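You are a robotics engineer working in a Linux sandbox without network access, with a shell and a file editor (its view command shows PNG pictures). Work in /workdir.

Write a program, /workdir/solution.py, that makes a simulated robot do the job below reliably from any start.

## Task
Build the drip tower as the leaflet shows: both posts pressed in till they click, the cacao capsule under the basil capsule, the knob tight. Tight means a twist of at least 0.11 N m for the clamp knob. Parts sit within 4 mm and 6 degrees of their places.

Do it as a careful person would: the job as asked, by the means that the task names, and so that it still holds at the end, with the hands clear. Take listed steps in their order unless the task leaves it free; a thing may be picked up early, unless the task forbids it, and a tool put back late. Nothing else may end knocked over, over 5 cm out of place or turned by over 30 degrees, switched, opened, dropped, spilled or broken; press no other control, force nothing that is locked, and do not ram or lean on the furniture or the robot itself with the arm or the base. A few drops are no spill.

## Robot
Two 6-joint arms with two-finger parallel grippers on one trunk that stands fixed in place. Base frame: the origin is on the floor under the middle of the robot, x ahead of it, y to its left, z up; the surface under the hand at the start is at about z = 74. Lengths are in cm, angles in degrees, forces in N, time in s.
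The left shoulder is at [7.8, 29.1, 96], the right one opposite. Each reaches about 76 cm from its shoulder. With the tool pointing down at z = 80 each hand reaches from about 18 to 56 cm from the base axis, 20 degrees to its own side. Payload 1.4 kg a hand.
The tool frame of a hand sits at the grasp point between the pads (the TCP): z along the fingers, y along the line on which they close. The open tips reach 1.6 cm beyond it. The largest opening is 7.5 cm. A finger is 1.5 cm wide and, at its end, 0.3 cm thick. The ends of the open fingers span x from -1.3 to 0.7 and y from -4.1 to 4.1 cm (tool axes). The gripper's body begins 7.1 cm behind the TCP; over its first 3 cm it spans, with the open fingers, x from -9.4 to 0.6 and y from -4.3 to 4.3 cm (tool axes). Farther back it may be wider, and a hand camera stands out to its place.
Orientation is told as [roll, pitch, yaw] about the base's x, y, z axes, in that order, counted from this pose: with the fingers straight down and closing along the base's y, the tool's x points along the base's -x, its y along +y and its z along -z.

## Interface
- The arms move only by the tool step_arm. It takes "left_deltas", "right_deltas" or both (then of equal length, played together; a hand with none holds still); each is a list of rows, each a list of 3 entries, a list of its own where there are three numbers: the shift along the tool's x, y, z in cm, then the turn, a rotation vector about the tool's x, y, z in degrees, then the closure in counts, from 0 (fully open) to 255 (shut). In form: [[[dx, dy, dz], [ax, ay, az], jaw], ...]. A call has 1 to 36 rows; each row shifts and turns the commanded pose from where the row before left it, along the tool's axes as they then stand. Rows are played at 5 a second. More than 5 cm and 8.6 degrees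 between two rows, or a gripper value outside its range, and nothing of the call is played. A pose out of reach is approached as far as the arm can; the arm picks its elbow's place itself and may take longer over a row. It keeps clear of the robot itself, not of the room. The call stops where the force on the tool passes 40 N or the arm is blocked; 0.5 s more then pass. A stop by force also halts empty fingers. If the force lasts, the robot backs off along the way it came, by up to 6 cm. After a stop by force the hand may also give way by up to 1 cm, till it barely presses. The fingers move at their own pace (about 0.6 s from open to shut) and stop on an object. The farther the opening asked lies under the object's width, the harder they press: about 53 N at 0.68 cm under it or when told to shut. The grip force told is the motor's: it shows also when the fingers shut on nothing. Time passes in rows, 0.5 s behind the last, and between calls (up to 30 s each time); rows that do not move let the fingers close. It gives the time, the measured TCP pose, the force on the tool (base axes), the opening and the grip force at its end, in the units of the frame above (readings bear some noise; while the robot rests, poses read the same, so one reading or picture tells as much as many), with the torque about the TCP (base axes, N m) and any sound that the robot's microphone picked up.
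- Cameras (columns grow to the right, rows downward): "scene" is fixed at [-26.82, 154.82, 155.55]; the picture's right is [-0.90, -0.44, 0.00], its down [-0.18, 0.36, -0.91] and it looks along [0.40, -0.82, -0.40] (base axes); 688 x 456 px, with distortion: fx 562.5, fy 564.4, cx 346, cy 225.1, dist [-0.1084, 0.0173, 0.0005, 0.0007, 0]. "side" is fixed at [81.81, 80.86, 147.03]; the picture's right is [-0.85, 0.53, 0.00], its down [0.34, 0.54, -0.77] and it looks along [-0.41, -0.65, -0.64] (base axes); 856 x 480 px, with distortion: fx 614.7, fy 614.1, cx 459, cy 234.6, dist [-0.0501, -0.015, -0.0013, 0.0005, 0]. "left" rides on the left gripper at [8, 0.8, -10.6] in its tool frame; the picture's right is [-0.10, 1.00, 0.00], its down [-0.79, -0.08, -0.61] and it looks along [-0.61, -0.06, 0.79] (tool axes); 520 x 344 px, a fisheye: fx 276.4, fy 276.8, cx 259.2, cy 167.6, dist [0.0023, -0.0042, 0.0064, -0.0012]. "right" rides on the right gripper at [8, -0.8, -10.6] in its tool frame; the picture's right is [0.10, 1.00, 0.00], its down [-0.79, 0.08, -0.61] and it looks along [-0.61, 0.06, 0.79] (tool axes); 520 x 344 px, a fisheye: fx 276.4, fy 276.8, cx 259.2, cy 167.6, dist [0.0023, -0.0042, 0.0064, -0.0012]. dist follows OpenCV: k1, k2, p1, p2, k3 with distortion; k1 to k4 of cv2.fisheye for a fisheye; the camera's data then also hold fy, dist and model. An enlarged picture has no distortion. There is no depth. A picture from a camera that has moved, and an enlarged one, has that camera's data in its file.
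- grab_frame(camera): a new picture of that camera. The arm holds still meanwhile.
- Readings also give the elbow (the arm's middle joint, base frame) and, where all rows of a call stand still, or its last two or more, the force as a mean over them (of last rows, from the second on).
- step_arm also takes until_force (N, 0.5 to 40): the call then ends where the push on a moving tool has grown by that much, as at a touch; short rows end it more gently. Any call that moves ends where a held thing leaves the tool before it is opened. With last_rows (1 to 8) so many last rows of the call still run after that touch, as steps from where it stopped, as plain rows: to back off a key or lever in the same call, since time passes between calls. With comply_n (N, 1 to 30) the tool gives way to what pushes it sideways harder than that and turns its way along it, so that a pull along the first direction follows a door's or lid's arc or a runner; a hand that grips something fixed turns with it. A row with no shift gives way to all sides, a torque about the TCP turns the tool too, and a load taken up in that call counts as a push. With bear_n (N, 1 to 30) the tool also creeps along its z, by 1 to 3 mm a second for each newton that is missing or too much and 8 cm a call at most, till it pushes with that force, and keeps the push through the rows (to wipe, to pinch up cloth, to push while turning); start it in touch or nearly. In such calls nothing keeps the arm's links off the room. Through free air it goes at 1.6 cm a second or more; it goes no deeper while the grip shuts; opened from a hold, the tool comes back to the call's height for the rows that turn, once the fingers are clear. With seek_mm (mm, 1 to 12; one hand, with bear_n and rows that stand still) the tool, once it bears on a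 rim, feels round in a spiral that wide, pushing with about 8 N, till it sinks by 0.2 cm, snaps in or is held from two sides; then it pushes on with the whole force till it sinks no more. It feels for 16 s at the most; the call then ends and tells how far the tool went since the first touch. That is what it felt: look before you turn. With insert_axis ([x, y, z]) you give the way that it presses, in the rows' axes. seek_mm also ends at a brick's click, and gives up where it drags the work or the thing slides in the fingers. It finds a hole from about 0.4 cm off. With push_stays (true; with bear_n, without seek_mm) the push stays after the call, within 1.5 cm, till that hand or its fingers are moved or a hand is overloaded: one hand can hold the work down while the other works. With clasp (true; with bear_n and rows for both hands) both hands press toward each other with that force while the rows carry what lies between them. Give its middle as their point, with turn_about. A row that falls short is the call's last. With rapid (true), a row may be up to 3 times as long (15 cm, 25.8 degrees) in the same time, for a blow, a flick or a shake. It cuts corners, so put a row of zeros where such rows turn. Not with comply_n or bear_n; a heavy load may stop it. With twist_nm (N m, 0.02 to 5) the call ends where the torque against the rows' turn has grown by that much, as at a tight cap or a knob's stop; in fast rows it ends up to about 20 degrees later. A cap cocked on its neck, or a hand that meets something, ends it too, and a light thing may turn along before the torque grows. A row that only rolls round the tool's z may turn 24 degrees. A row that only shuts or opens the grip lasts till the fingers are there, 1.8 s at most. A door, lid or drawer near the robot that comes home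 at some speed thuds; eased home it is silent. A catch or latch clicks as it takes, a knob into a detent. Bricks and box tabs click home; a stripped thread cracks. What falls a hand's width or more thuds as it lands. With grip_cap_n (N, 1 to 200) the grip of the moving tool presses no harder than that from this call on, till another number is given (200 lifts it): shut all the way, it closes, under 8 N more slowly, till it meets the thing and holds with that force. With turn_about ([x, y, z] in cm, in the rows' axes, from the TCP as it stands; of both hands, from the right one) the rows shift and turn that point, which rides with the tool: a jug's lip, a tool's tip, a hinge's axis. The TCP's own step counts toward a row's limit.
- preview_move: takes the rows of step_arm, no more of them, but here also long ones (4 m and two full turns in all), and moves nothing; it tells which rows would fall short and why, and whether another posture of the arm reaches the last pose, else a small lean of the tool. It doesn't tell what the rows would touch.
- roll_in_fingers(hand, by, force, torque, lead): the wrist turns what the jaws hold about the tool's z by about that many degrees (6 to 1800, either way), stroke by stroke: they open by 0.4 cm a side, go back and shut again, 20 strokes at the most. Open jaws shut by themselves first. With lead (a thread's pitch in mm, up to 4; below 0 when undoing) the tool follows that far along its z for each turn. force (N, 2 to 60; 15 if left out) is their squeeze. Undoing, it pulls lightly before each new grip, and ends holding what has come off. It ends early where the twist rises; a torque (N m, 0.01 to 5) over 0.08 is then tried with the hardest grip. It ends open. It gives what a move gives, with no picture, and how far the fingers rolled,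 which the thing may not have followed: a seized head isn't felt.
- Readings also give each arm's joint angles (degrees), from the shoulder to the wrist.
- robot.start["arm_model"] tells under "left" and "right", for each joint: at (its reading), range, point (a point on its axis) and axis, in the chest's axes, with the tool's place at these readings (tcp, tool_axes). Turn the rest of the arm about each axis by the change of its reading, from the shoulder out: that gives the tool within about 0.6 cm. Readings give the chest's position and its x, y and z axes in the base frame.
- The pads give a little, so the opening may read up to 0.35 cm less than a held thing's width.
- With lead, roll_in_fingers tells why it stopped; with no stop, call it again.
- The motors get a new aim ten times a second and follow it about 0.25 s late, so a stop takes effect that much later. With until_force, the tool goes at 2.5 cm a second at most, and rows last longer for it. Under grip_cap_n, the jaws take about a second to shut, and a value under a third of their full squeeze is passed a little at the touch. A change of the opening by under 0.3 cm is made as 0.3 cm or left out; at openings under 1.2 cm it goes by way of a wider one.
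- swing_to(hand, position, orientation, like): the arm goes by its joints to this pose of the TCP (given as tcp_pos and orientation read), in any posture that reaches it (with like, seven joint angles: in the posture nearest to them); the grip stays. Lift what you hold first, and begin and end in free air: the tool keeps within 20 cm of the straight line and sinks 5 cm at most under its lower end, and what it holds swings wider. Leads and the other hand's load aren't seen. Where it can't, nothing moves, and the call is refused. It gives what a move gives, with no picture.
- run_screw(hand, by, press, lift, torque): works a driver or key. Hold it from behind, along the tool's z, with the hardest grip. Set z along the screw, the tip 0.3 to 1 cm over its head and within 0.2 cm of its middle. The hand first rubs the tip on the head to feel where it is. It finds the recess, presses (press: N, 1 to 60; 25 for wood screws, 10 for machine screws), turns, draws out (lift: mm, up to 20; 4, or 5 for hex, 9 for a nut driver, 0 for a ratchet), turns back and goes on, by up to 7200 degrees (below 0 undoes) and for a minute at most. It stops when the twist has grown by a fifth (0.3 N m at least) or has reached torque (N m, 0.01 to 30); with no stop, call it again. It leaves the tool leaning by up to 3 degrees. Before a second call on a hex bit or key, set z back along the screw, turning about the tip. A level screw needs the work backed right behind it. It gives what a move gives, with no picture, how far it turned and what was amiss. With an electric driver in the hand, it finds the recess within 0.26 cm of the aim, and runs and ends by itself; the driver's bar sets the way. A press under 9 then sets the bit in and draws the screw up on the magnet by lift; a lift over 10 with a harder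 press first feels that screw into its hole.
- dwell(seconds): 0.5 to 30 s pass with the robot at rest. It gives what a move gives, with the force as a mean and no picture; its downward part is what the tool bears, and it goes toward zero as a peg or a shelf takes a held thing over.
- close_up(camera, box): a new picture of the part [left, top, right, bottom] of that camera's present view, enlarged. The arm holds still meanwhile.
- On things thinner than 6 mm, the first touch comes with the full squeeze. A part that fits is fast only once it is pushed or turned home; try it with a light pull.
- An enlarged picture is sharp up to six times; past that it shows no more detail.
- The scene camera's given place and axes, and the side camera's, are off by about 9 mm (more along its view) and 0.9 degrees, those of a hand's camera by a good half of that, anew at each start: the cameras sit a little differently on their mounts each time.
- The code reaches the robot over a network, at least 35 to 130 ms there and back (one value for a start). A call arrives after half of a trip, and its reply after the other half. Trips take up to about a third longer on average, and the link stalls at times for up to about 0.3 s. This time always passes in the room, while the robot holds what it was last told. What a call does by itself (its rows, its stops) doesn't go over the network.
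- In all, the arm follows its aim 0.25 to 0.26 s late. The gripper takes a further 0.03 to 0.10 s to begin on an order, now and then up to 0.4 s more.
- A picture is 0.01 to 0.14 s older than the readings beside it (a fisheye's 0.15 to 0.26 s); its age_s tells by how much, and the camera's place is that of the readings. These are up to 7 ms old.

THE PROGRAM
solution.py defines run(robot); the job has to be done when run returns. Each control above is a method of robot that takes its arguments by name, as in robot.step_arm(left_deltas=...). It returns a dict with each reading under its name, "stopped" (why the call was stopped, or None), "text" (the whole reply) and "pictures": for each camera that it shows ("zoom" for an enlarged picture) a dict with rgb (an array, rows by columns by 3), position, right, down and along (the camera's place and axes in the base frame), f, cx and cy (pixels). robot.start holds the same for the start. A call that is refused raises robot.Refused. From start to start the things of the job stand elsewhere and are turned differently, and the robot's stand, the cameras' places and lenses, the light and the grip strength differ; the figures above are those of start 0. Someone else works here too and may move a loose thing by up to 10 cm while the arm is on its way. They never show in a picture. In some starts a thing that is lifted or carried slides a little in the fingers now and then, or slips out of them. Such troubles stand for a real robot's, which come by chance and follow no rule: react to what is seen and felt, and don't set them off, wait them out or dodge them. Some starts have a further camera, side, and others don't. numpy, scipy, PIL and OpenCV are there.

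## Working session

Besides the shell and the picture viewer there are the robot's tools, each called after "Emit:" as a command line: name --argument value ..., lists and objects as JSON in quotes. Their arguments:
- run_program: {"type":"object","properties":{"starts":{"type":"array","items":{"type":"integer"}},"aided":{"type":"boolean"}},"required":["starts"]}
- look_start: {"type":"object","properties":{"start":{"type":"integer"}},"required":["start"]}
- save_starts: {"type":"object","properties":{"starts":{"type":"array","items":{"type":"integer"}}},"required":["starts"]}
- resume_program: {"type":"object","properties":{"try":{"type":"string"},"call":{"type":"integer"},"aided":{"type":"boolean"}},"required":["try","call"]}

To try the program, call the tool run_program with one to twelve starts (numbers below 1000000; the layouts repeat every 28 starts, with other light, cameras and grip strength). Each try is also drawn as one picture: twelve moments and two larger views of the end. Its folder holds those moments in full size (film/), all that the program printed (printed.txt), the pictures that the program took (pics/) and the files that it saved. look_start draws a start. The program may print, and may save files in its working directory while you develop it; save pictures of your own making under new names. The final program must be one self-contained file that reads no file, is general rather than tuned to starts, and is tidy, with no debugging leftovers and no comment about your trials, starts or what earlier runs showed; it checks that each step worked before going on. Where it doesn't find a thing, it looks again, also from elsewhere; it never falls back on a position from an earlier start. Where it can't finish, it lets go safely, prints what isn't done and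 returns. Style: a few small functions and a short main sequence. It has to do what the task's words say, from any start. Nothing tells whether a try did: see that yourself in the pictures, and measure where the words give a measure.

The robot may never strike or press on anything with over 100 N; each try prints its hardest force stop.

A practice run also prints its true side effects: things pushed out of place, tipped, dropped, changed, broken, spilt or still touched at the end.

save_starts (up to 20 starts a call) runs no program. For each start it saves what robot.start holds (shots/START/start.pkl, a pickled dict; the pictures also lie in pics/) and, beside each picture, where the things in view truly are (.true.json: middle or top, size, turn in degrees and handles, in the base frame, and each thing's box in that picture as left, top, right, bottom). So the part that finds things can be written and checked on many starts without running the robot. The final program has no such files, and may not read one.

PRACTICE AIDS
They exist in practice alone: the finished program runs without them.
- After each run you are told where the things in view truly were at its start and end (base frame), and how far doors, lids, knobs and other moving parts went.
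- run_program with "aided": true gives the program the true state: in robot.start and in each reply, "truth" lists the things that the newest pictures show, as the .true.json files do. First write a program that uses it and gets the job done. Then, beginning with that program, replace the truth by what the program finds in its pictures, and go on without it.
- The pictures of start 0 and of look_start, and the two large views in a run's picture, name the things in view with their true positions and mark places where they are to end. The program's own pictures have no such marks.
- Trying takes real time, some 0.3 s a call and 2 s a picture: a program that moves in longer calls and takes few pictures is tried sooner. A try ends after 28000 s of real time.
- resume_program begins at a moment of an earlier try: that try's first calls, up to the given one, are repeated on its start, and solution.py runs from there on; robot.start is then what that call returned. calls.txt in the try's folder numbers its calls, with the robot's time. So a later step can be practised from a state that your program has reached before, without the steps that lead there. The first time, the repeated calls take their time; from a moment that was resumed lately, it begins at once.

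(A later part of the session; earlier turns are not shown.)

Emit:
run_program --starts '[145,8,17,16,3,15,10,12]' --aided true

```text
start 145: the program ran to its end; ended at 1772 s after 1084 calls; force stops 0; side effects: none; picture: runs/032_start145/film.png
truly, at the start (base frame, cm): tower base middle [55.0, 5.7, 75.5], turned 102.0 degrees; small flask middle [30.2, 33.8, 77.2], turned 179.0 degrees; drip funnel middle [54.8, 23.1, 79.1], turned -90.0 degrees; small ring arm middle [32.4, -25.8, 74.8], turned 85.0 degrees; large ring arm middle [49.3, -20.7, 74.8], turned 119.0 degrees; infusion glass middle [66.8, 34.3, 77.4], turned 119.0 degrees; stem filter middle [41.5, 30.5, 77.6], turned 22.0 degrees; cacao capsule middle [54.9, -45.1, 75.1], turned -77.0 degrees; basil capsule middle [49.8, -35.2, 75.1], turned -30.0 degrees; drip spreader middle [37.4, 15.5, 74.8], turned -161.0 degrees; rum reservoir middle [39.1, 49.5, 77.4], turned -23.0 degrees; reservoir lid middle [42.1, 53.3, 74.8], turned 15.0 degrees; valve needle middle [61.9, -26.4, 78.5], turned -109.0 degrees; long post middle [66.1, -13.9, 84.0], turned -109.0 degrees; short post middle [64.0, -20.1, 83.0], turned -109.0 degrees; clamp knob middle [40.3, -34.3, 75.3], turned -121.0 degrees
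truly, at the end (base frame, cm): tower base middle [39.5, -4.1, 75.5], turned 172.0 degrees; small flask middle [36.1, -3.7, 79.6], turned 141.0 degrees; drip funnel middle [36.2, -3.7, 83.5], turned -128.0 degrees; small ring arm middle [39.3, -4.1, 89.3], turned 172.0 degrees; large ring arm middle [39.2, -4.0, 99.3], turned 171.0 degrees; infusion glass middle [36.1, -3.7, 89.5], turned 67.0 degrees; stem filter middle [36.0, -3.7, 91.0], turned -29.0 degrees; cacao capsule middle [36.1, -3.6, 88.9], turned -26.0 degrees; basil capsule middle [36.0, -3.6, 91.0], turned 36.0 degrees; drip spreader middle [36.1, -3.7, 93.1], turned 176.0 degrees; rum reservoir middle [36.2, -3.4, 100.0], turned -35.0 degrees; reservoir lid middle [36.2, -3.4, 103.9], turned -68.0 degrees; valve needle middle [36.3, -3.4, 102.3], turned -67.0 degrees; long post middle [44.5, -4.8, 82.5], turned -98.0 degrees; short post middle [44.5, -4.8, 94.7], turned -99.0 degrees; clamp knob middle [44.5, -4.8, 101.4], turned -89.0 degrees
small flask: the small flask is not where it was
large ring arm: stopped in row 5 (right hand): the held thing left the tool; the commanded pose is now the measured one
finished
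15 built; calls 1084 wall 2648 cpu 157 MB 528

start 8: the program ran to its end; ended at 1992 s after 1203 calls; force stops 0; side effects: none; picture: runs/032_start8/film.png
truly, at the start (base frame, cm): tower base middle [56.4, -2.9, 75.5], turned -180.0 degrees; small flask middle [33.2, 7.8, 77.2], turned 162.0 degrees; drip funnel middle [59.3, 10.4, 79.1], turned -82.0 degrees; small ring arm middle [31.4, -18.7, 74.8], turned 98.0 degrees; large ring arm middle [45.3, -28.9, 74.8], turned 162.0 degrees; infusion glass middle [41.6, 29.2, 77.4], turned -125.0 degrees; stem filter middle [38.6, -4.7, 77.6], turned -45.0 degrees; cacao capsule middle [67.5, -19.3, 75.1], turned -169.0 degrees; basil capsule middle [39.8, -43.7, 75.1], turned -144.0 degrees; drip spreader middle [46.0, 9.9, 74.8], turned -157.0 degrees; rum reservoir middle [54.3, 41.4, 77.7], turned -37.0 degrees; reservoir lid middle [43.1, 18.8, 74.8], turned 151.0 degrees; valve needle middle [58.2, -37.6, 78.5], turned -90.0 degrees; long post middle [58.2, -24.5, 84.0], turned -90.0 degrees; short post middle [58.2, -31.0, 83.0], turned -90.0 degrees; clamp knob middle [50.8, -18.1, 75.3], turned -56.0 degrees
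truly, at the end (base frame, cm): 
small flask: the small ring arm is not where it was
stem filter: injected drop
basil capsule: stopped in row 7 (right hand): the held thing left the tool; the commanded pose is now the measured one
large ring arm: stopped in row 1 (right hand): the held thing left the tool; the commanded pose is now the measured one
valve needle: injected drop
valve needle: the valve needle cannot be taken from where it is
valve needle: the valve needle cannot be taken from where it is
valve needle: the valve needle cannot be taken from where it is
valve needle: the valve needle cannot be taken from where it is
valve needle: the valve needle cannot be taken from where it is
valve needle: the valve needle cannot be taken from where it is
valve needle: the valve needle cannot be taken from where it is
valve needle: the valve needle cannot be taken from where it is
ended: Trouble('the valve needle could not be built in')
14 built; calls 1203 wall 2722 cpu 169 MB 532

start 17: the program ran to its end; ended at 2254 s after 1364 calls; force stops 0; side effects: none; picture: runs/032_start17/film.png
truly, at the start (base frame, cm): tower base middle [41.1, 6.1, 75.5], turned -49.0 degrees; small flask middle [24.8, 11.4, 77.2], turned -102.0 degrees; drip funnel middle [57.9, 24.5, 79.1], turned -84.0 degrees; small ring arm middle [27.2, -15.3, 74.8], turned -74.0 degrees; large ring arm middle [45.1, -17.7, 74.8], turned -49.0 degrees; infusion glass middle [59.2, 2.6, 77.4], turned 131.0 degrees; stem filter middle [37.1, 45.6, 77.6], turned 84.0 degrees; cacao capsule middle [49.6, -36.7, 75.1], turned -76.0 degrees; basil capsule middle [38.9, -41.1, 75.1], turned -148.0 degrees; drip spreader middle [44.8, 47.8, 74.8], turned 27.0 degrees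; rum reservoir middle [34.5, 31.3, 77.7], turned 99.0 degrees; reservoir lid middle [36.4, 23.0, 74.8], turned 5.0 degrees; valve needle middle [59.6, -25.1, 78.5], turned -88.0 degrees; long post middle [59.2, -12.0, 84.0], turned -88.0 degrees; short post middle [59.3, -18.5, 83.0], turned -88.0 degrees; clamp knob middle [34.8, -30.3, 75.3], turned 75.0 degrees
truly, at the end (base frame, cm): tower base middle [39.1, -0.5, 75.5], turned -168.0 degrees; small flask middle [35.8, -1.2, 79.6], turned -149.0 degrees; drip funnel middle [35.9, -1.2, 83.5], turned -124.0 degrees; small ring arm middle [38.9, -0.5, 89.2], turned -168.0 degrees; large ring arm middle [44.9, -17.9, 74.8], turned -48.0 degrees; infusion glass middle [59.2, 2.6, 77.4], turned 131.0 degrees; stem filter middle [37.1, 45.6, 77.6], turned 84.0 degrees; cacao capsule middle [49.6, -36.7, 75.1], turned -76.0 degrees; basil capsule middle [38.9, -41.1, 75.1], turned -148.0 degrees; drip spreader middle [44.8, 47.8, 74.8], turned 27.0 degrees; rum reservoir middle [34.5, 31.3, 77.7], turned 99.0 degrees; reservoir lid middle [36.4, 23.0, 74.8], turned 5.0 degrees; valve needle middle [59.6, -25.1, 78.5], turned -88.0 degrees; long post middle [44.0, 0.5, 82.5], turned -78.0 degrees; short post middle [43.7, -15.4, 76.7], turned -43.0 degrees; clamp knob middle [34.8, -30.3, 75.3], turned 75.0 degrees
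short post: injected drop
short post: the short post cannot be found
short post: the short post cannot be found
short post: the short post cannot be found
short post: the short post cannot be found
short post: the short post cannot be found
short post: the short post cannot be found
short post: the short post cannot be found
short post: the short post cannot be found
ended: Trouble('the short post could not be built in')
4 built; calls 1364 wall 3193 cpu 1326 MB 508

start 16: the program ran to its end; ended at 2114 s after 1231 calls; force stops 0; side effects: none; picture: runs/032_start16/film.png
truly, at the start (base frame, cm): tower base middle [46.9, 14.9, 75.5], turned -85.0 degrees; small flask middle [28.9, 10.3, 77.2], turned 117.0 degrees; drip funnel middle [50.0, 37.0, 79.1], turned -94.0 degrees; small ring arm middle [30.6, -13.6, 74.8], turned -91.0 degrees; large ring arm middle [42.4, -5.8, 74.8], turned 108.0 degrees; infusion glass middle [61.7, 31.0, 77.4], turned -25.0 degrees; stem filter middle [21.8, 40.2, 77.6], turned 145.0 degrees; cacao capsule middle [61.2, 5.1, 75.1], turned -7.0 degrees; basil capsule middle [36.0, -33.2, 75.1], turned -88.0 degrees; drip spreader middle [35.9, 54.8, 74.8], turned -169.0 degrees; rum reservoir middle [31.9, 43.0, 77.7], turned -63.0 degrees; reservoir lid middle [30.0, 32.3, 74.8], turned -92.0 degrees; valve needle middle [54.1, -17.6, 78.5], turned -87.0 degrees; long post middle [53.3, -4.5, 84.0], turned -87.0 degrees; short post middle [53.7, -11.0, 83.0], turned -87.0 degrees; clamp knob middle [26.9, -28.5, 75.3], turned -28.0 degrees
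truly, at the end (base frame, cm): tower base middle [36.6, -3.5, 75.5], turned -170.0 degrees; small flask middle [33.2, -4.1, 79.6], turned 97.0 degrees; drip funnel middle [33.3, -4.0, 83.5], turned -155.0 degrees; small ring arm middle [36.4, -3.5, 89.3], turned -170.0 degrees; large ring arm middle [36.2, -3.5, 99.3], turned -170.0 degrees; infusion glass middle [33.2, -4.1, 89.5], turned -77.0 degrees; stem filter middle [33.2, -4.1, 91.0], turned 29.0 degrees; cacao capsule middle [33.1, -4.1, 88.9], turned -33.0 degrees; basil capsule middle [33.1, -4.0, 91.0], turned -46.0 degrees; drip spreader middle [33.2, -4.1, 93.1], turned 112.0 degrees; rum reservoir middle [33.1, -4.0, 100.0], turned -159.0 degrees; reservoir lid middle [33.2, -3.9, 103.9], turned 158.0 degrees; valve needle middle [33.3, -3.9, 102.3], turned 96.0 degrees; long post middle [41.5, -2.6, 82.5], turned -80.0 degrees; short post middle [41.5, -2.6, 94.7], turned -80.0 degrees; clamp knob middle [41.5, -2.6, 101.4], turned -9.0 degrees
long post: injected drop
long post: stopped in row 5 (right hand): the held thing left the tool; the commanded pose is now the measured one
stem filter: injected drop
valve needle: injected drop
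finished
15 built; calls 1231 wall 2713 cpu 151 MB 495

start 3: the program ran to its end; ended at 1179 s after 718 calls; force stops 0; side effects: none; picture: runs/032_start3/film.png
truly, at the start (base frame, cm): tower base middle [43.7, 1.6, 75.5], turned -82.0 degrees; small flask middle [24.2, 20.0, 77.2], turned 64.0 degrees; drip funnel middle [45.3, 17.5, 79.1], turned -89.0 degrees; small ring arm middle [32.4, -45.8, 74.8], turned -97.0 degrees; large ring arm middle [56.8, -11.8, 74.8], turned 91.0 degrees; infusion glass middle [55.8, 33.5, 77.4], turned 1.0 degrees; stem filter middle [60.7, 47.6, 77.6], turned 109.0 degrees; cacao capsule middle [25.6, -11.2, 75.1], turned 74.0 degrees; basil capsule middle [24.9, -20.5, 75.1], turned -169.0 degrees; drip spreader middle [25.0, -2.1, 74.8], turned -58.0 degrees; rum reservoir middle [33.6, 39.9, 77.7], turned -46.0 degrees; reservoir lid middle [57.0, 18.7, 74.8], turned -157.0 degrees; valve needle middle [47.7, -31.4, 78.5], turned -90.0 degrees; long post middle [47.8, -18.3, 84.0], turned -90.0 degrees; short post middle [47.7, -24.8, 83.0], turned -90.0 degrees; clamp knob middle [29.6, -28.8, 75.3], turned 176.0 degrees
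truly, at the end (base frame, cm): tower base middle [40.6, 0.8, 75.5], turned -161.0 degrees; small flask middle [24.2, 20.0, 77.2], turned 64.0 degrees; drip funnel middle [45.3, 17.5, 79.1], turned -89.0 degrees; small ring arm middle [32.4, -45.8, 74.8], turned -97.0 degrees; large ring arm middle [56.8, -11.8, 74.8], turned 91.0 degrees; infusion glass middle [55.8, 33.5, 77.4], turned 1.0 degrees; stem filter middle [60.7, 47.6, 77.6], turned 109.0 degrees; cacao capsule middle [25.6, -11.2, 75.1], turned 74.0 degrees; basil capsule middle [24.9, -20.5, 75.1], turned -169.0 degrees; drip spreader middle [25.0, -2.1, 74.8], turned -58.0 degrees; rum reservoir middle [33.6, 39.9, 77.7], turned -46.0 degrees; reservoir lid middle [57.0, 18.7, 74.8], turned -157.0 degrees; valve needle middle [47.7, -31.4, 78.5], turned -90.0 degrees; long post middle [47.8, -18.3, 84.0], turned -90.0 degrees; short post middle [47.7, -24.8, 83.0], turned -90.0 degrees; clamp knob middle [29.6, -28.8, 75.3], turned 176.0 degrees
ended: Trouble('the small flask could not be built in')
0 built; calls 718 wall 1232 cpu 182 MB 503

start 15: the program ran to its end; ended at 1899 s after 1150 calls; force stops 0; side effects: none; picture: runs/032_start15/film.png
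truly, at the start (base frame, cm): tower base middle [52.0, 2.2, 75.5], turned 75.0 degrees; small flask middle [31.1, 28.7, 77.2], turned 66.0 degrees; drip funnel middle [57.2, 23.0, 79.1], turned -90.0 degrees; small ring arm middle [33.0, -12.6, 74.8], turned 154.0 degrees; large ring arm middle [47.1, -18.8, 74.8], turned -100.0 degrees; infusion glass middle [66.3, 44.6, 77.4], turned -47.0 degrees; stem filter middle [65.5, 8.3, 77.6], turned -115.0 degrees; cacao capsule middle [51.1, -34.0, 75.1], turned -57.0 degrees; basil capsule middle [35.3, -28.5, 75.1], turned 25.0 degrees; drip spreader middle [43.8, 40.2, 74.8], turned 26.0 degrees; rum reservoir middle [47.0, 28.7, 77.7], turned 128.0 degrees; reservoir lid middle [35.0, 9.7, 74.8], turned 95.0 degrees; valve needle middle [66.8, -17.6, 78.5], turned -86.0 degrees; long post middle [65.9, -4.6, 84.0], turned -86.0 degrees; short post middle [66.3, -11.1, 83.0], turned -86.0 degrees; clamp knob middle [30.1, -35.5, 75.3], turned 148.0 degrees
truly, at the end (base frame, cm): tower base middle [37.4, 0.1, 75.5], turned 168.0 degrees; small flask middle [34.1, 0.8, 79.6], turned 25.0 degrees; drip funnel middle [34.2, 0.8, 83.5], turned -132.0 degrees; small ring arm middle [37.2, 0.1, 89.3], turned 168.0 degrees; large ring arm middle [37.1, 0.2, 99.3], turned 168.0 degrees; infusion glass middle [34.1, 0.8, 89.5], turned -146.0 degrees; stem filter middle [34.0, 0.8, 91.0], turned -145.0 degrees; cacao capsule middle [34.0, 0.8, 88.9], turned 5.0 degrees; basil capsule middle [33.9, 0.8, 91.0], turned 88.0 degrees; drip spreader middle [34.1, 0.8, 93.1], turned -32.0 degrees; rum reservoir middle [34.1, 0.8, 100.0], turned 83.0 degrees; reservoir lid middle [34.0, 0.8, 103.9], turned 94.0 degrees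; valve needle middle [34.0, 0.9, 102.3], turned -161.0 degrees; long post middle [42.3, -1.0, 82.5], turned -12.0 degrees; short post middle [42.3, -0.9, 94.7], turned -12.0 degrees; clamp knob middle [42.3, -0.9, 101.4], turned -135.0 degrees
infusion glass: the infusion glass is not where it was
stem filter: injected drop
valve needle: injected drop
finished
15 built; calls 1150 wall 2714 cpu 143 MB 531

start 10: the program ran to its end; ended at 2474 s after 1331 calls; force stops 0; side effects: none; picture: runs/032_start10/film.png
truly, at the start (base frame, cm): tower base middle [63.1, 3.8, 75.5], turned 22.0 degrees; small flask middle [42.6, -1.7, 77.2], turned -8.0 degrees; drip funnel middle [59.1, 20.1, 79.1], turned -95.0 degrees; small ring arm middle [43.7, -16.4, 74.8], turned 111.0 degrees; large ring arm middle [57.8, -25.8, 74.8], turned -91.0 degrees; infusion glass middle [49.7, 41.1, 77.4], turned 86.0 degrees; stem filter middle [42.3, 29.8, 77.6], turned 9.0 degrees; cacao capsule middle [47.3, -45.1, 75.1], turned 6.0 degrees; basil capsule middle [39.0, -31.7, 75.1], turned -15.0 degrees; drip spreader middle [45.1, 10.9, 74.8], turned -154.0 degrees; rum reservoir middle [44.0, 20.7, 77.7], turned -79.0 degrees; reservoir lid middle [70.9, 22.3, 74.8], turned -42.0 degrees; valve needle middle [67.8, -33.1, 78.5], turned -111.0 degrees; long post middle [72.4, -20.8, 84.0], turned -111.0 degrees; short post middle [70.1, -26.9, 83.0], turned -111.0 degrees; clamp knob middle [48.2, -35.4, 75.3], turned 97.0 degrees
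truly, at the end (base frame, cm): tower base middle [38.0, -5.0, 75.5], turned 171.0 degrees; small flask middle [34.6, -4.6, 79.6], turned -2.0 degrees; drip funnel middle [34.7, -4.6, 83.5], turned -144.0 degrees; small ring arm middle [37.8, -5.0, 89.3], turned 171.0 degrees; large ring arm middle [37.7, -4.9, 99.3], turned 171.0 degrees; infusion glass middle [34.6, -4.5, 89.5], turned 33.0 degrees; stem filter middle [34.5, -4.6, 91.0], turned -8.0 degrees; cacao capsule middle [34.5, -4.6, 88.9], turned 59.0 degrees; basil capsule middle [34.5, -4.6, 91.0], turned 37.0 degrees; drip spreader middle [34.6, -4.5, 93.1], turned 152.0 degrees; rum reservoir middle [34.7, -4.4, 100.0], turned -117.0 degrees; reservoir lid middle [34.7, -4.5, 103.9], turned -116.0 degrees; valve needle middle [34.7, -4.5, 102.3], turned -177.0 degrees; long post middle [43.0, -5.8, 82.5], turned -9.0 degrees; short post middle [42.9, -5.8, 94.7], turned -99.0 degrees; clamp knob middle [42.9, -5.8, 101.4], turned 113.0 degrees
stem filter: injected drop
cacao capsule: injected drop
valve needle: injected drop
finished
15 built; calls 1331 wall 3384 cpu 145 MB 529

start 12: the program ran to its end; ended at 1856 s after 1180 calls; force stops 0; side effects: none; picture: runs/032_start12/film.png
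truly, at the start (base frame, cm): tower base middle [53.7, 14.7, 75.5], turned 91.0 degrees; small flask middle [35.9, 6.5, 77.2], turned -172.0 degrees; drip funnel middle [60.1, 34.3, 79.1], turned -95.0 degrees; small ring arm middle [31.4, 19.2, 74.8], turned 73.0 degrees; large ring arm middle [38.3, -7.6, 74.8], turned 22.0 degrees; infusion glass middle [54.6, 61.3, 77.4], turned 3.0 degrees; stem filter middle [41.0, 30.9, 77.6], turned -84.0 degrees; cacao capsule middle [35.0, -22.9, 75.1], turned -54.0 degrees; basil capsule middle [46.4, -26.1, 75.1], turned 32.0 degrees; drip spreader middle [26.2, 43.6, 74.8], turned -19.0 degrees; rum reservoir middle [34.7, 53.9, 77.7], turned -32.0 degrees; reservoir lid middle [26.4, 32.4, 74.8], turned -97.0 degrees; valve needle middle [60.2, -14.9, 78.5], turned -78.0 degrees; long post middle [57.4, -2.1, 84.0], turned -78.0 degrees; short post middle [58.8, -8.5, 83.0], turned -78.0 degrees; clamp knob middle [47.1, -18.5, 75.3], turned 109.0 degrees
truly, at the end (base frame, cm): tower base middle [37.3, -2.3, 75.5], turned 179.0 degrees; small flask middle [33.9, -2.4, 79.6], turned 167.0 degrees; drip funnel middle [34.0, -2.4, 83.5], turned -151.0 degrees; small ring arm middle [37.1, -2.3, 89.3], turned 179.0 degrees; large ring arm middle [37.0, -2.2, 99.3], turned 178.0 degrees; infusion glass middle [33.9, -2.2, 89.5], turned -57.0 degrees; stem filter middle [33.8, -2.2, 91.0], turned -120.0 degrees; cacao capsule middle [33.8, -2.3, 88.9], turned -26.0 degrees; basil capsule middle [33.9, -2.2, 91.0], turned 72.0 degrees; drip spreader middle [33.9, -2.2, 93.1], turned -65.0 degrees; rum reservoir middle [33.9, -2.2, 100.0], turned -124.0 degrees; reservoir lid middle [33.9, -2.3, 103.9], turned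 -123.0 degrees; valve needle middle [33.9, -2.3, 102.3], turned -41.0 degrees; long post middle [42.3, -2.4, 82.5], turned -91.0 degrees; short post middle [42.3, -2.4, 94.7], turned -91.0 degrees; clamp knob middle [42.3, -2.4, 101.4], turned 99.0 degrees
stem filter: injected drop
drip spreader: injected drop
valve needle: injected drop
finished
15 built; calls 1180 wall 2701 cpu 130 MB 523
```

```bash
cd /workdir; cat src/l_base.py; cat src/z_main.py; ls; cat dev/cfg.json
```

```text
# ---------------------------------------------------------------- drawing the base into the reach of both arms

BASE_GOAL, BASE_LEEWAY = np.array([39, -4, 180]), np.array([2.5, 4, 9])
BASE_METRIC = np.array([1, 1, 9 * DEG])  # weighs x, y and yaw as friction does


def wall_holds(x, y, azimuth, width, tilts, cost):
    """Pinches of the wall between a hollow of the base and its outside, with the fingertips 0.6 cm down."""
    return [Grasp(cost + ((tilt - 10) / 25) ** 2, None, shift(x, y, 2.4) @ turn(Z, side) @ shift(-.7 * np.cos(2 * tilt * DEG))
                  @ pointing(0, tilt) @ shift(-.7, 0, -1.45), width) for side in (azimuth, azimuth + 180) for tilt in tilts]


BASE_HOLDS = wall_holds(8.25, 0, 90, 3.5, range(0, 41, 5), 1.5) + wall_holds(-7.86, 0, 90, 4.28, range(30, 51, 5), 4)
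for edge in (1, -1):
    BASE_HOLDS += wall_holds(RECESS_X, 4.4 * edge, 0, 2.8, range(0, 41, 5), 1)
    BASE_HOLDS += wall_holds(SOCKET_X, 3.26 * edge, 0, 5.08, range(30, 51, 5), 4)


def flat_pose(place):
    return shift(place[..., 0], place[..., 1], TABLE) @ turn(Z, place[..., 2])


def flat_place(thing):
    return np.r_[thing.pose[:2, 3], heading(thing.pose) % 360]


def base_gaps(places, thing):
    """How near the base comes to the thing at each of its places (x, y, yaw)."""
    points = apply(thing.pose, thing.shape.skin)
    local = apply(inv(flat_pose(places)), points[points[:, Z] < TABLE + 8][::2])
    return norm((np.abs(local[..., :2]) - [10, 5.8]).clip(0), axis=-1).min(-1)


def wear(ways, holds):
    """How much each cm of the ways loosens each of the holds. A slanted pinch bears little twist."""
    moves, tools = np.gradient(ways, axis=-2), np.array([hold.T for hold in holds])
    moves = apply(turn(Z, -ways[..., 2]), (moves / norm(moves * BASE_METRIC, axis=-1, keepdims=True))[..., None, :])[..., 0, :]
    torques = moves @ [tools[:, Y, 3], -tools[:, X, 3], np.full(len(holds), BASE_METRIC[2] ** 2 / DEG)]
    slants = np.clip((160 - lean(tools)) / 10, 0, 1)
    return .8 * slants + (torques / [hold.width for hold in holds] / (4 - 3.2 * slants)) ** 4


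def towed(start, holds, random, count):
    """Ways of ten places along which the base trails after one of the holds, when that is pulled toward the robot."""
    points = np.array([hold.T[:, 3] for hold in holds])[random.integers(len(holds), size=count), :, None]
    pulls = apply(turn(Z, random.uniform(130, 230, count)), np.array([[1, 0, 0]]))[:, 0]
    steps, places = random.uniform(.5, 2, (count, 1)), [np.tile(start, (count, 1))]
    for _ in range(9):
        levers = (turn(Z, places[-1][:, 2]) @ points)[:, :3, 0]
        moves = np.c_[pulls[:, :2], np.cross(levers, pulls)[:, Z] * DEG / BASE_METRIC[2] ** 2]
        places.append(places[-1] + steps * moves / norm(moves * BASE_METRIC, axis=1, keepdims=True))
    return np.array(places)


def drag_ways(start, holds, random):
    """Many ways of twenty places from the start to near the goal, and what speaks against each."""
    offsets = random.uniform(-1, 1, (3000, 3)) * BASE_LEEWAY
    goals = BASE_GOAL + offsets
    vias = start + (goals - start) * random.uniform(-.2, 1.2, goals.shape).clip(0, 1) + random.normal(0, [3, 5, 20], goals.shape)
    vias[:, 0] = vias[:, 0].clip(34, max(start[0], 45))
    first = np.concatenate([np.linspace(start, vias[:2500], 10), towed(start, holds, random, 500)], 1)
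    ways = np.concatenate([first, np.linspace(first[-1], goals, 11)[1:]]).swapaxes(0, 1)
    steps = norm(np.gradient(ways, axis=1) * BASE_METRIC, axis=2)
    early = steps * np.exp(-steps.cumsum(1) / 8) / 8
    costs = steps.sum(1) / 22 + norm(offsets / BASE_LEEWAY, axis=1) / 2 + 100 * (ways[..., 0].min(1) < min(start[0], 34) - 1)
    return ways, costs + (early[..., None] * wear(ways, holds) ** .5).sum(1).min(1)


def plan_drag(scene):
    """A way for the base (rows of x, y, yaw) that passes the racks, and the loose things that are in that way."""
    base, loose, blocks = scene[BASE], scene.loose(), {}
    holds = [hold for hold in BASE_HOLDS if any(joint_room(arm.joints_for(base.pose @ hold.T)) > 4 for arm in scene.arms)]
    ways, costs = drag_ways(flat_place(base), holds or BASE_HOLDS, np.random.default_rng(0))
    for thing in scene.known([base]):
        gaps = base_gaps(ways, thing)
        need = np.minimum(np.linspace(gaps[0, 0] - .3, gaps[0, 0] + 6, 20), np.r_[[2] * 19, 3])
        blocks[thing] = (gaps < need).any(1)
        costs += blocks[thing] * (100 if thing not in loose else 3 if thing.name in BEAKERS else 1)
    for best in np.argsort(costs)[:40]:
        if costs[best] < 100 and plan_stroke(scene, ways[best], loose):
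            return ways[best], [thing for thing in blocks if blocks[thing][best]]
    raise Trouble('there is no free way for the base')


def fine(way):
    """The way in steps of at most 1 cm."""
    along = np.r_[0, norm(np.diff(way, axis=0) * BASE_METRIC, axis=1).cumsum()]
    return np.array([np.interp(np.linspace(0, along[-1], int(along[-1]) + 2), along, c) for c in way.T]).T


def plan_stroke(scene, way, without=()):
    """The hold by which the base can follow most of the way, and that part of the way."""
    plans, way, obstacles = [], fine(way), scene.furniture([scene[BASE], *without])
    for arm, (hold, worn) in itertools.product(scene.arms, zip(BASE_HOLDS, wear(way, BASE_HOLDS).cumsum(0).T)):
        tools = flat_pose(way[:max(np.sum(worn < 14), 5)]) @ hold.T
        q = arm.joints_for(np.array([tools[0] @ shift(z=-5), shift(z=1.2) @ tools[0], *tools]))
        usable = np.minimum.accumulate(joint_room(q) > np.arange(len(q)).clip(3, 10))
        if usable[2]:
            usable[usable] = clearance(arm.balls(q[usable], opening_for(hold.width)), obstacles) > 1
            count = np.minimum.accumulate(usable).sum() - 2
            if count >= min(4, len(way)):
                cost = hold.cost + 10 / joint_room(q[2]) + worn[count - 1] / count
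                plans.append((min(count, 25) / cost, hold._replace(arm=arm), way[:count]))
    return max(plans, key=lambda plan: plan[0], default=[0])[1:]


def draw_along(base, hold, way):
    """Draws the held base along the way, a centimetre at a time, with no more force than it takes."""
    arm, force = hold.arm, 6
    for _ in range(len(way) + 12):
        place = flat_place(base)
        move = way[min(norm((way - place) * BASE_METRIC, axis=1).argmin() + 3, len(way) - 1)] - place
        length = norm(move * BASE_METRIC)
        if length < 1 or force > 26 or abs(arm.width - hold.width) > .6 or abs(base.pose[Z, 3] - TABLE) > .8:
            return
        x, y, torque = force * move / length * BASE_METRIC ** 2 / [1, 1, DEG]
        load = arm.load(base.middle, (x, y, 0), (0, 0, torque)) + arm.load(arm.pose[:3, 3], (0, 0, -3 - .15 * force))
        arm.push(flat_pose(place + move / length) @ inv(base.T), load)
        force += np.clip(2.5 - 2.5 * norm((flat_place(base) - place) * BASE_METRIC), -2, 2)


def drag(base, hold, way):
    """Pinches the base by a wall and draws it along the way."""
    arm = hold.arm
    arm.other.park()
    arm.opening = hold.width + 1.1
    arm.travel(base.pose @ hold.T @ shift(z=-5))
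    sight(arm, base, spread(.15, 0, 0, 1))
    arm.aim(shift(z=1.2) @ base.pose @ hold.T)
    arm.push(shift(z=-.2) @ base.pose @ hold.T, arm.load(arm.pose[:3, 3], (0, 0, -4)), .3)
    arm.grip(60)
    base.put(base.pose, spread(.1, 0, 0, 1), like=base, holder=arm)
    with suppress(Trouble):
        draw_along(base, hold, way)
    arm.relax()
    base.put(flat_pose(flat_place(base)), spread(.7, 0, 0, 5))
    let_go(arm, hold.width)
    sight(arm, base, spread(.3, 0, 0, 2))


def base_is_near(scene):
    return (np.abs(flat_place(scene[BASE]) - BASE_GOAL) < BASE_LEEWAY + 1.5 / BASE_METRIC).all()


def bring_base_nearer(scene):
    """One move toward having the base in place: a thing out of its way, a stroke, or a thing out of the hand's way."""
    base, (way, blockers) = scene[BASE], plan_drag(scene)
    swept = [(base.shape, T) for T in flat_pose(way[::-2])]
    if blockers:
        return set_aside(scene, min(blockers, key=lambda thing: thing.middle[X]), swept)
    if plan := plan_stroke(scene, way):
        return drag(base, *plan)
    nearest = min(scene.loose(), key=lambda thing: (not plan_stroke(scene, way, [thing]), norm(thing.middle - base.middle)))
    set_aside(scene, nearest, swept + [(base.shape, shift(-20) @ base.pose)])


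# ---------------------------------------------------------------- the job

def explore(scene):
    """Surveys the table, and searches for what has not shown."""
    for stray in (0, 1, 1):
        if not scene[BASE].known:
            learn_scene(scene, survey_all(scene, stray))
    if not scene[BASE].known:
        raise Trouble('the base cannot be found')
    for thing in sorted(scene.things.values(), key=lambda thing: thing.name not in RACKS):
        with suppress(Trouble):
            if not thing.known:
                search(scene, thing)


def find_again(scene, step, thing):
    """A part that was lost over its seat may have fallen in."""
    P = seat(scene, step) @ shift(z=step.release * (step.name == KNOB))
    if not (thing.name == step.name and norm((thing.pose - P)[:2, 3]) < 3 and shows_at_seat(scene, step, P)):
        scene.lost = None
        search(scene, thing)


def advance(scene, step):
    """Makes the next move toward having this step of the leaflet done."""
    thing = scene[step.name]
    if missing := [other for other in (scene[BASE], scene.lost, thing) if other and not other.known]:
        return find_again(scene, step, missing[0])
    if not scene.built and not base_is_near(scene):
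        return bring_base_nearer(scene)
    if not stands_in_seat(scene, step):
        return carry_to_seat(scene, step)
    if step.name == KNOB:
        screw_tight(scene, step)
    elif step.name in UNFASTENED and not scene.clicked:
        press_home(scene, step)
    if in_seat(scene, step):
        scene.built.append(thing)
        if thing.shape.symmetry > 4:
            thing.put(seat(scene, step), ROUND_PLAY, like=scene[step.support])


def persist(scene, step):
    """Goes on till the step is done, and gets the hands clear after each move that fails."""
    failures, failed = 0, False
    for _ in range(40):
        try:
            clear_hands(scene) if failed else advance(scene, step)
            failed = False
        except Trouble as trouble:
            print(f'{step.name}: {trouble}')
            failures, failed = failures + 1, True
            if isinstance(trouble, Lost) and scene.built and trouble.thing in scene.tower:
                jostle(scene, [BASE], 20)
            elif isinstance(trouble, Lost) and not trouble.thing.holder:
                scene.forget(trouble.thing)
        if scene[step.name] in scene.built:
            return
        if failures > 8:
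            break
    raise Trouble(f'the {step.name} could not be built in')


def build(scene):
    for step in LEAFLET[len(scene.built):]:
        persist(scene, step)


def withdraw(scene):
    """Leaves both hands empty and clear of the tower."""
    with suppress(Trouble):
        clear_hands(scene)
    for arm in scene.arms:
        with suppress(Trouble):
            if arm.held:
                lower(arm, shift(z=TABLE - apply(arm.held.pose, arm.held.shape.skin)[:, Z].min()) @ arm.held.pose, UP, 3)
        with suppress(Trouble):
            if not arm.opening:
                let_go(arm, arm.width)
            arm.park()


def run(robot):
    scene = Scene()
    for name in ('left', 'right'):
        Arm(robot, scene, name)
    try:
        explore(scene)
        build(scene)
    except Trouble as trouble:
        print(f'Giving up, as {trouble}. Not done:', ', '.join(step.name for step in LEAFLET[len(scene.built):]))
    withdraw(scene)
dev
pics
runs
shots
solution.py
src
start0
tmp
{"truth":1,"drop":{"8":["FILTER","NEEDLE"],"17":["SHORT_POST","NEEDLE"],"16":["LONG_POST","FILTER","NEEDLE"],"3":["SHORT_POST","FILTER","NEEDLE"],"15":["FILTER","NEEDLE"],"10":["FILTER","CACAO","NEEDLE"],"12":["FILTER","SPREADER","NEEDLE"]}}
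```

```bash
cd /workdir; W=200 ./lg 032_start3 2>&1 | head -120
```

```text
bash: line 353: ./lg: No such file or directory
```

```bash
cd /workdir/dev; cat lg; W=200 ./lg 032_start3 2>&1 | head -150
```

```text
#!/bin/bash
# lg RUN [from] [to]: the trace without tracebacks
grep -E '^ *[0-9]+ ' /workdir/runs/$1/log.txt | grep -v "TEXT \['stops" | awk -v a=${2:-0} -v b=${3:-99999} '$1>=a&&$1<=b' | sed -E 's/ +/ /g; s/\[ /[/g; s/ \]/]/g; s/\b0\./\./g' | cut -c1-${W:-190}
 0 survey_all
 94 missing [] leaning []
 94 advance small flask
 94 drag tower base right tilt10 cost1.0
 97 look right base:.93/167 arm:.78/51
 99 push [-.05 -.25 .29 .01 -.58 -.11] F [-2.1, -2.2, 5.4] w 3.89 z 78.03 
 102 push [-.14 .43 .07 -.29 -.55 3.55] F [2.1, 3.4, 1.9] w 2.87 z 78.14 foot [42.8 .36 74.09] lean 1.1
 103 push [.09 .43 .04 -.63 -.23 4.53] F [2.4, 3.7, 2.6] w 2.87 z 78.15 foot [42.87 .32 74.16] lean 1.4
 104 push [.14 .35 .05 -.81 -.26 4.32] F [2.5, 3.7, 2.7] w 2.87 z 78.17 foot [42.89 .27 74.18] lean 1.6
 105 push [.08 .23 .02 -.56 -.22 4.26] F [-.2, 2.0, 1.9] w 2.87 z 78.12 foot [42.77 .14 74.12] lean 1.3
 106 push [.16 .19 -. -.45 -. 3.46] F [-1.7, 1.0, 1.8] w 2.87 z 78.11 foot [42.68 .05 74.1] lean 1.0
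 107 push [.11 .12 .02 -.34 -.14 1.87] F [-.6, 2.0, 2.3] w 2.87 z 78.12 foot [42.62 -.27 74.08] lean .7
 108 push [.04 .08 .02 -.16 .05 1.4] F [-.8, 3.0, 2.0] w 2.87 z 78.10 foot [42.52 -.59 74.06] lean .4
 109 push [.04 .14 .03 -.11 .17 1.96] F [1.5, 2.9, 1.3] w 2.9 z 78.12 foot [42.43 -.69 74.08] lean .5
 110 push [-.14 .03 .02 .14 -.04 1.11] F [-2.2, .3, 2.2] w 2.9 z 78.07 foot [42.19 -1.05 74.] lean .1
 111 push [-.01 .03 .04 .27 .36 .77] F [-1.1, 1.5, 2.6] w 2.9 z 78.11 foot [42.01 -1.07 74.05] lean .4
 112 push [-.07 .11 .05 .3 .59 .55] F [1.9, 2.9, 2.7] w 2.94 z 78.11 foot [41.86 -1.08 74.06] lean .6
 113 push [-.12 .08 .04 .29 .46 .33] F [.5, 1.4, 2.7] w 2.94 z 78.10 foot [41.64 -1.13 74.03] lean .5
 114 push [-.13 .11 .03 .32 .54 -.19] F [.4, .5, 3.1] w 2.97 z 78.08 foot [41.44 -1.17 74.02] lean .6
 115 push [-.13 .04 .05 .51 .47 .21] F [.0, -.7, 2.6] w 2.97 z 78.10 foot [41.16 -1.05 74.02] lean .7
 116 push [-.18 .1 .08 .54 .22 .22] F [1.2, .1, 2.6] w 3.0 z 78.13 foot [40.87 -1.01 74.03] lean .5
 117 push [-.12 .02 .06 .51 .51 -.18] F [3.9, 2.4, 2.1] w 3.04 z 78.12 foot [40.61 -.85 74.03] lean .7
 118 push [-.24 .13 .09 .71 .32 .11] F [1.9, .0, 3.7] w 3.04 z 78.12 foot [40.29 -.8 74.01] lean .8
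 119 push [-.24 .07 .07 .68 .17 .07] F [-2.2, -4.3, 2.3] w 3.04 z 78.10 foot [39.97 -.67 73.99] lean .7
 120 push [-.15 .04 .08 .56 .34 .] F [2.0, .7, 2.2] w 3.04 z 78.13 foot [39.76 -.47 74.03] lean .7
 121 push [-.16 .05 .06 .8 .43 -.38] F [-1.2, -2.0, 2.9] w 3.04 z 78.11 foot [39.59 -.25 73.99] lean 1.0
 122 let_go right 2.80
 127 look right base:.80/204 funn:.75/28 post:1.00/24 arm:.93/147 rack:.97/11 rack:.90/33
 127 base [39.39 .06] -161 wanted [39.73 -.05 183.24] true [40.6, .9, 75.5] yaw-161.0 tilt0 z[74.0, 77.0]
 128 advance small flask
 128 drag tower base right tilt10 cost1.0
 131 look right base:.89/193 funn:.65/52 spre:.87/16 arm:.94/67 rack:.99/129
 133 push [-.23 -.02 .28 -.1 -.38 .08] F [.0, -.5, 7.3] w 3.93 z 77.99 
 136 push [-.41 -.46 .08 -.49 -.48 -.56] F [-4.5, 3.9, 5.5] w 2.9 z 78.05 foot [39.7 -.4 73.95] lean .6
 137 let_go right 2.80
 142 look right base:.83/204 funn:.66/47 spre:.73/18 arm:.92/76 rack:.99/132
 142 base [39.42 -.01] -161 wanted [39.61 -.41 182.19] true [40.6, .8, 75.5] yaw-161.0 tilt0 z[74.0, 77.0]
 143 advance small flask
 143 drag tower base right tilt10 cost1.0
 146 look right base:.85/196 funn:.64/53 spre:.90/15 arm:.93/74 rack:.99/130
 148 push [-.22 .05 .3 .14 -.79 .15] F [-2.0, -1.0, 6.9] w 3.89 z 78.01 
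 151 push [-.42 -.5 .08 -.4 -.67 -.55] F [-5.6, 2.6, 4.3] w 2.9 z 78.04 foot [39.66 -.35 73.95] lean .7
 152 push [-.58 -.8 .13 -.31 -.87 -.61] F [-4.0, 6.0, 3.7] w 2.9 z 78.06 foot [39.7 -.37 73.97] lean .9
 153 let_go right 2.80
 158 look right base:.82/202 funn:.72/50 spre:.80/19 arm:.93/71 rack:.99/132
 158 base [39.43 -.01] -161 wanted [39.61 -.41 182.19] true [40.6, .8, 75.5] yaw-161.0 tilt0 z[74.0, 77.0]
 159 advance small flask
 159 drag tower base right tilt10 cost1.0
 162 look right base:.87/196 funn:.67/52 spre:.90/13 arm:.94/68 rack:.99/130
 164 push [-.23 .03 .36 -.27 -.58 .06] F [-1.9, -1.1, 4.7] w 3.89 z 78.07 
 167 push [-.41 -.5 .07 -.43 -.48 -.72] F [-4.1, 6.0, 3.2] w 2.9 z 78.06 foot [39.7 -.35 73.95] lean .6
 168 let_go right 2.80
 173 look right base:.81/200 funn:.72/47 spre:.82/18 arm:.92/80 rack:.99/132
 173 base [39.42 -.01] -161 wanted [39.61 -.41 182.19] true [40.6, .8, 75.5] yaw-161.0 tilt0 z[74.0, 77.0]
 174 advance small flask
 174 drag tower base right tilt10 cost1.0
 177 look right base:.85/196 funn:.63/54 spre:.88/15 arm:.95/70 rack:.99/130
 179 push [-.27 .12 .34 .01 -.59 .37] F [-.8, -1.2, 6.1] w 3.89 z 78.04 
 182 push [-.41 -.53 .12 -.49 -.28 -.53] F [-6.9, 1.5, 3.6] w 2.9 z 78.07 foot [39.69 -.34 74.] lean .5
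 183 push [-.57 -.82 .14 -.53 -.57 -.71] F [-4.5, 5.5, 3.9] w 2.9 z 78.06 foot [39.75 -.37 73.97] lean .7
 184 let_go right 2.80
 189 look right base:.82/204 funn:.66/47 spre:.81/18 arm:.90/75 rack:.99/132
 189 base [39.44 -.03] -161 wanted [39.61 -.41 182.19] true [40.6, .8, 75.5] yaw-161.0 tilt0 z[74.0, 77.0]
 190 advance small flask
 190 drag tower base right tilt10 cost1.0
 193 look right base:.87/193 funn:.66/53 spre:.90/15 arm:.93/64 rack:.99/130
 195 push [-.2 .03 .32 -.26 -.5 .1] F [.1, -.6, 6.3] w 3.89 z 78.03 
 198 push [-.39 -.45 .12 -.51 -.18 -.65] F [-1.6, 8.1, 3.9] w 2.87 z 78.09 foot [39.76 -.4 74.01] lean .4
 199 let_go right 2.80
 204 look right base:.81/201 funn:.73/47 spre:.87/18 arm:.92/80 rack:.99/132
 204 base [39.43 -.03] -161 wanted [39.61 -.41 182.19] true [40.6, .8, 75.5] yaw-161.0 tilt0 z[74.0, 77.0]
 205 advance small flask
 205 drag tower base right tilt10 cost1.0
 208 look right base:.85/196 funn:.63/54 spre:.89/15 arm:.95/72 rack:.99/130
 210 push [-.23 .04 .34 .03 -.41 -.06] F [1.6, .0, 6.3] w 3.86 z 78.04 
 213 push [-.42 -.44 .07 -.37 .02 -.47] F [-5.7, 3.0, 3.3] w 2.9 z 78.04 foot [39.74 -.42 73.98] lean .3
 214 let_go right 2.80
 219 look right base:.84/204 funn:.69/45 spre:.83/19 arm:.93/80 rack:.99/132
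 219 base [39.45 -.03] -161 wanted [39.61 -.41 182.19] true [40.6, .8, 75.5] yaw-161.0 tilt0 z[74.0, 77.0]
 220 advance small flask
 220 drag tower base right tilt10 cost1.0
 223 look right base:.87/196 funn:.68/54 spre:.85/15 arm:.94/67 rack:.99/130
 225 push [-.25 .07 .33 .04 -.72 .03] F [-.4, -.3, 6.2] w 3.89 z 78.04 
 228 push [-.39 -.55 .04 -.4 -.28 -.55] F [-7.4, 2.0, 5.3] w 2.9 z 78.01 foot [39.72 -.31 73.94] lean .4
 229 push [-.58 -.74 .07 -.06 -.58 -.89] F [-10.0, 1.9, 2.9] w 2.9 z 78.02 foot [39.79 -.41 73.95] lean .6
 230 let_go right 2.80
 235 look right base:.82/202 funn:.66/50 spre:.79/20 arm:.92/75 rack:.99/132
 235 base [39.44 -.08] -161 wanted [39.61 -.41 182.19] true [40.6, .8, 75.5] yaw-161.0 tilt0 z[74.0, 77.0]
 236 advance small flask
 236 drag tower base right tilt10 cost1.0
 239 look right base:.88/195 funn:.68/53 spre:.95/15 arm:.92/65 rack:.99/130
 241 push [-.12 .07 .31 -.24 -.52 .15] F [1.1, .1, 6.8] w 3.89 z 78.04 
 244 push [-.39 -.47 .08 -.45 -.47 -.26] F [-4.9, 3.2, 2.9] w 2.87 z 78.03 foot [39.72 -.41 73.95] lean .6
 245 let_go right 2.80
 250 look right base:.81/202 funn:.73/46 spre:.79/18 arm:.92/79 rack:.99/132
 250 base [39.45 -.07] -161 wanted [39.61 -.41 182.19] true [40.6, .8, 75.5] yaw-161.0 tilt0 z[74.0, 77.0]
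 251 advance small flask
 251 drag tower base right tilt10 cost1.0
 254 look right base:.87/196 funn:.64/53 spre:.93/15 arm:.95/67 rack:.99/130
 256 push [-.17 .08 .3 -.24 -.53 .07] F [.4, -.4, 7.1] w 3.86 z 78.02 
 259 push [-.37 -.41 .1 -.51 -.57 -.56] F [-4.8, 3.4, 3.3] w 2.87 z 78.07 foot [39.79 -.49 73.97] lean .7
 260 let_go right 2.80
 265 look right base:.82/204 funn:.71/48 spre:.84/18 arm:.90/80 rack:.99/132
 265 base [39.47 -.08] -161 wanted [39.61 -.41 182.19] true [40.6, .8, 75.5] yaw-161.0 tilt0 z[74.0, 77.0]
 266 advance small flask
 266 drag tower base right tilt10 cost1.0
 269 look right base:.86/196 funn:.63/53 spre:.92/15 arm:.94/72 rack:.99/131
 271 push [-.21 .07 .31 -.29 -.63 .33] F [-.2, -.4, 7.1] w 3.86 z 78.02 
 274 push [-.38 -.45 .08 -.52 -.67 -.62] F [-3.9, 5.1, 4.0] w 2.87 z 78.06 foot [39.77 -.46 73.94] lean .8
 275 let_go right 2.80
 280 look right base:.83/203 funn:.70/48 spre:.83/18 arm:.92/76 rack:.99/132
 280 base [39.48 -.09] -161 wanted [39.61 -.41 182.19] true [40.6, .8, 75.5] yaw-161.0 tilt0 z[74.0, 77.0]
 281 advance small flask
 281 drag tower base right tilt10 cost1.0
 284 look right base:.86/196 funn:.66/53 spre:.95/12 arm:.94/72 rack:.99/130
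 286 push [-.22 .12 .31 .06 -.73 .07] F [-.8, -1.0, 4.9] w 3.89 z 78.02 
 289 push [-.44 -.44 .1 -.36 -.28 -.34] F [-4.9, 3.6, 2.7] w 2.9 z 78.07 foot [39.71 -.45 73.99] lean .4
 290 let_go right 2.80
 295 look right base:.82/203 funn:.71/46 spre:.79/20 arm:.91/76 rack:1.00/132
 295 base [39.47 -.09] -161 wanted [39.61 -.41 182.19] true [40.6, .8, 75.5] yaw-161.0 tilt0 z[74.0, 77.0]
 296 advance small flask
 296 drag tower base right tilt10 cost1.0
 299 look right base:.87/196 funn:.67/53 spre:.97/15 arm:.94/66 rack:.99/130
 301 push [-.23 .11 .32 . -.64 .27] F [-1.9, -1.4, 6.8] w 3.89 z 78.02 
 304 push [-.42 -.45 .09 -.36 -.38 -.34] F [-4.3, 4.2, 4.5] w 2.9 z 78.05 foot [39.72 -.44 73.97] lean .5
 305 let_go right 2.80
 310 look right base:.83/202 funn:.72/46 spre:.73/20 arm:.91/81 rack:1.00/132
 310 base [39.47 -.08] -161 wanted [39.61 -.41 182.19] true [40.6, .8, 75.5] yaw-161.0 tilt0 z[74.0, 77.0]
 311 advance small flask
 311 drag tower base right tilt10 cost1.0
 314 look right base:.86/196 funn:.67/53 spre:.91/15 arm:.94/72 rack:.99/130
 316 push [-.11 .04 .32 .04 -.46 -.06] F [.7, -.1, 5.6] w 3.89 z 78.04 
 319 push [-.41 -.46 .05 -.32 -.47 -.61] F [-8.6, 1.8, 3.9] w 2.87 z 78.03 foot [39.77 -.44 73.93] lean .5
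 320 let_go right 2.80
 325 look right base:.83/204 funn:.66/50 spre:.86/18 arm:.90/75 rack:.99/132
 325 base [39.47 -.08] -161 wanted [39.61 -.41 182.19] true [40.6, .8, 75.5] yaw-161.0 tilt0 z[74.0, 77.0]
 326 advance small flask
 326 drag tower base right tilt10 cost1.0
 329 look right base:.87/198 funn:.63/55 spre:.83/13 arm:.93/73 rack:.99/130
 331 push [-.17 .17 .33 .09 -.76 .16] F [1.2, 1.5, 6.7] w 3.96 z 78.04 
 334 push [-.37 -.43 .09 -.46 -.47 -.33] F [-2.1, 9.1, 3.6] w 2.9 z 78.05 foot [39.78 -.46 73.97] lean .6
 335 let_go right 2.80
 340 look right base:.82/202 funn:.70/47 spre:.84/19 arm:.95/75 rack:.99/132
 340 base [39.46 -.08] -161 wanted [39.61 -.41 182.19] true [40.6, .8, 75.5] yaw-161.0 tilt0 z[74.0, 77.0]
 341 advance small flask
 341 drag tower base right tilt10 cost1.0
 344 look right base:.86/197 funn:.63/54 spre:.91/13 arm:.95/66 rack:.98/130
 346 push [-.19 .06 .31 -.33 -.46 .07] F [-1.0, .3, 5.4] w 3.89 z 78.02 
 349 push [-.4 -.46 .11 -.55 -.47 -.74] F [-2.6, 4.1, 2.4] w 2.87 z 78.07 foot [39.77 -.45 73.98] lean .6
 350 let_go right 2.80
```

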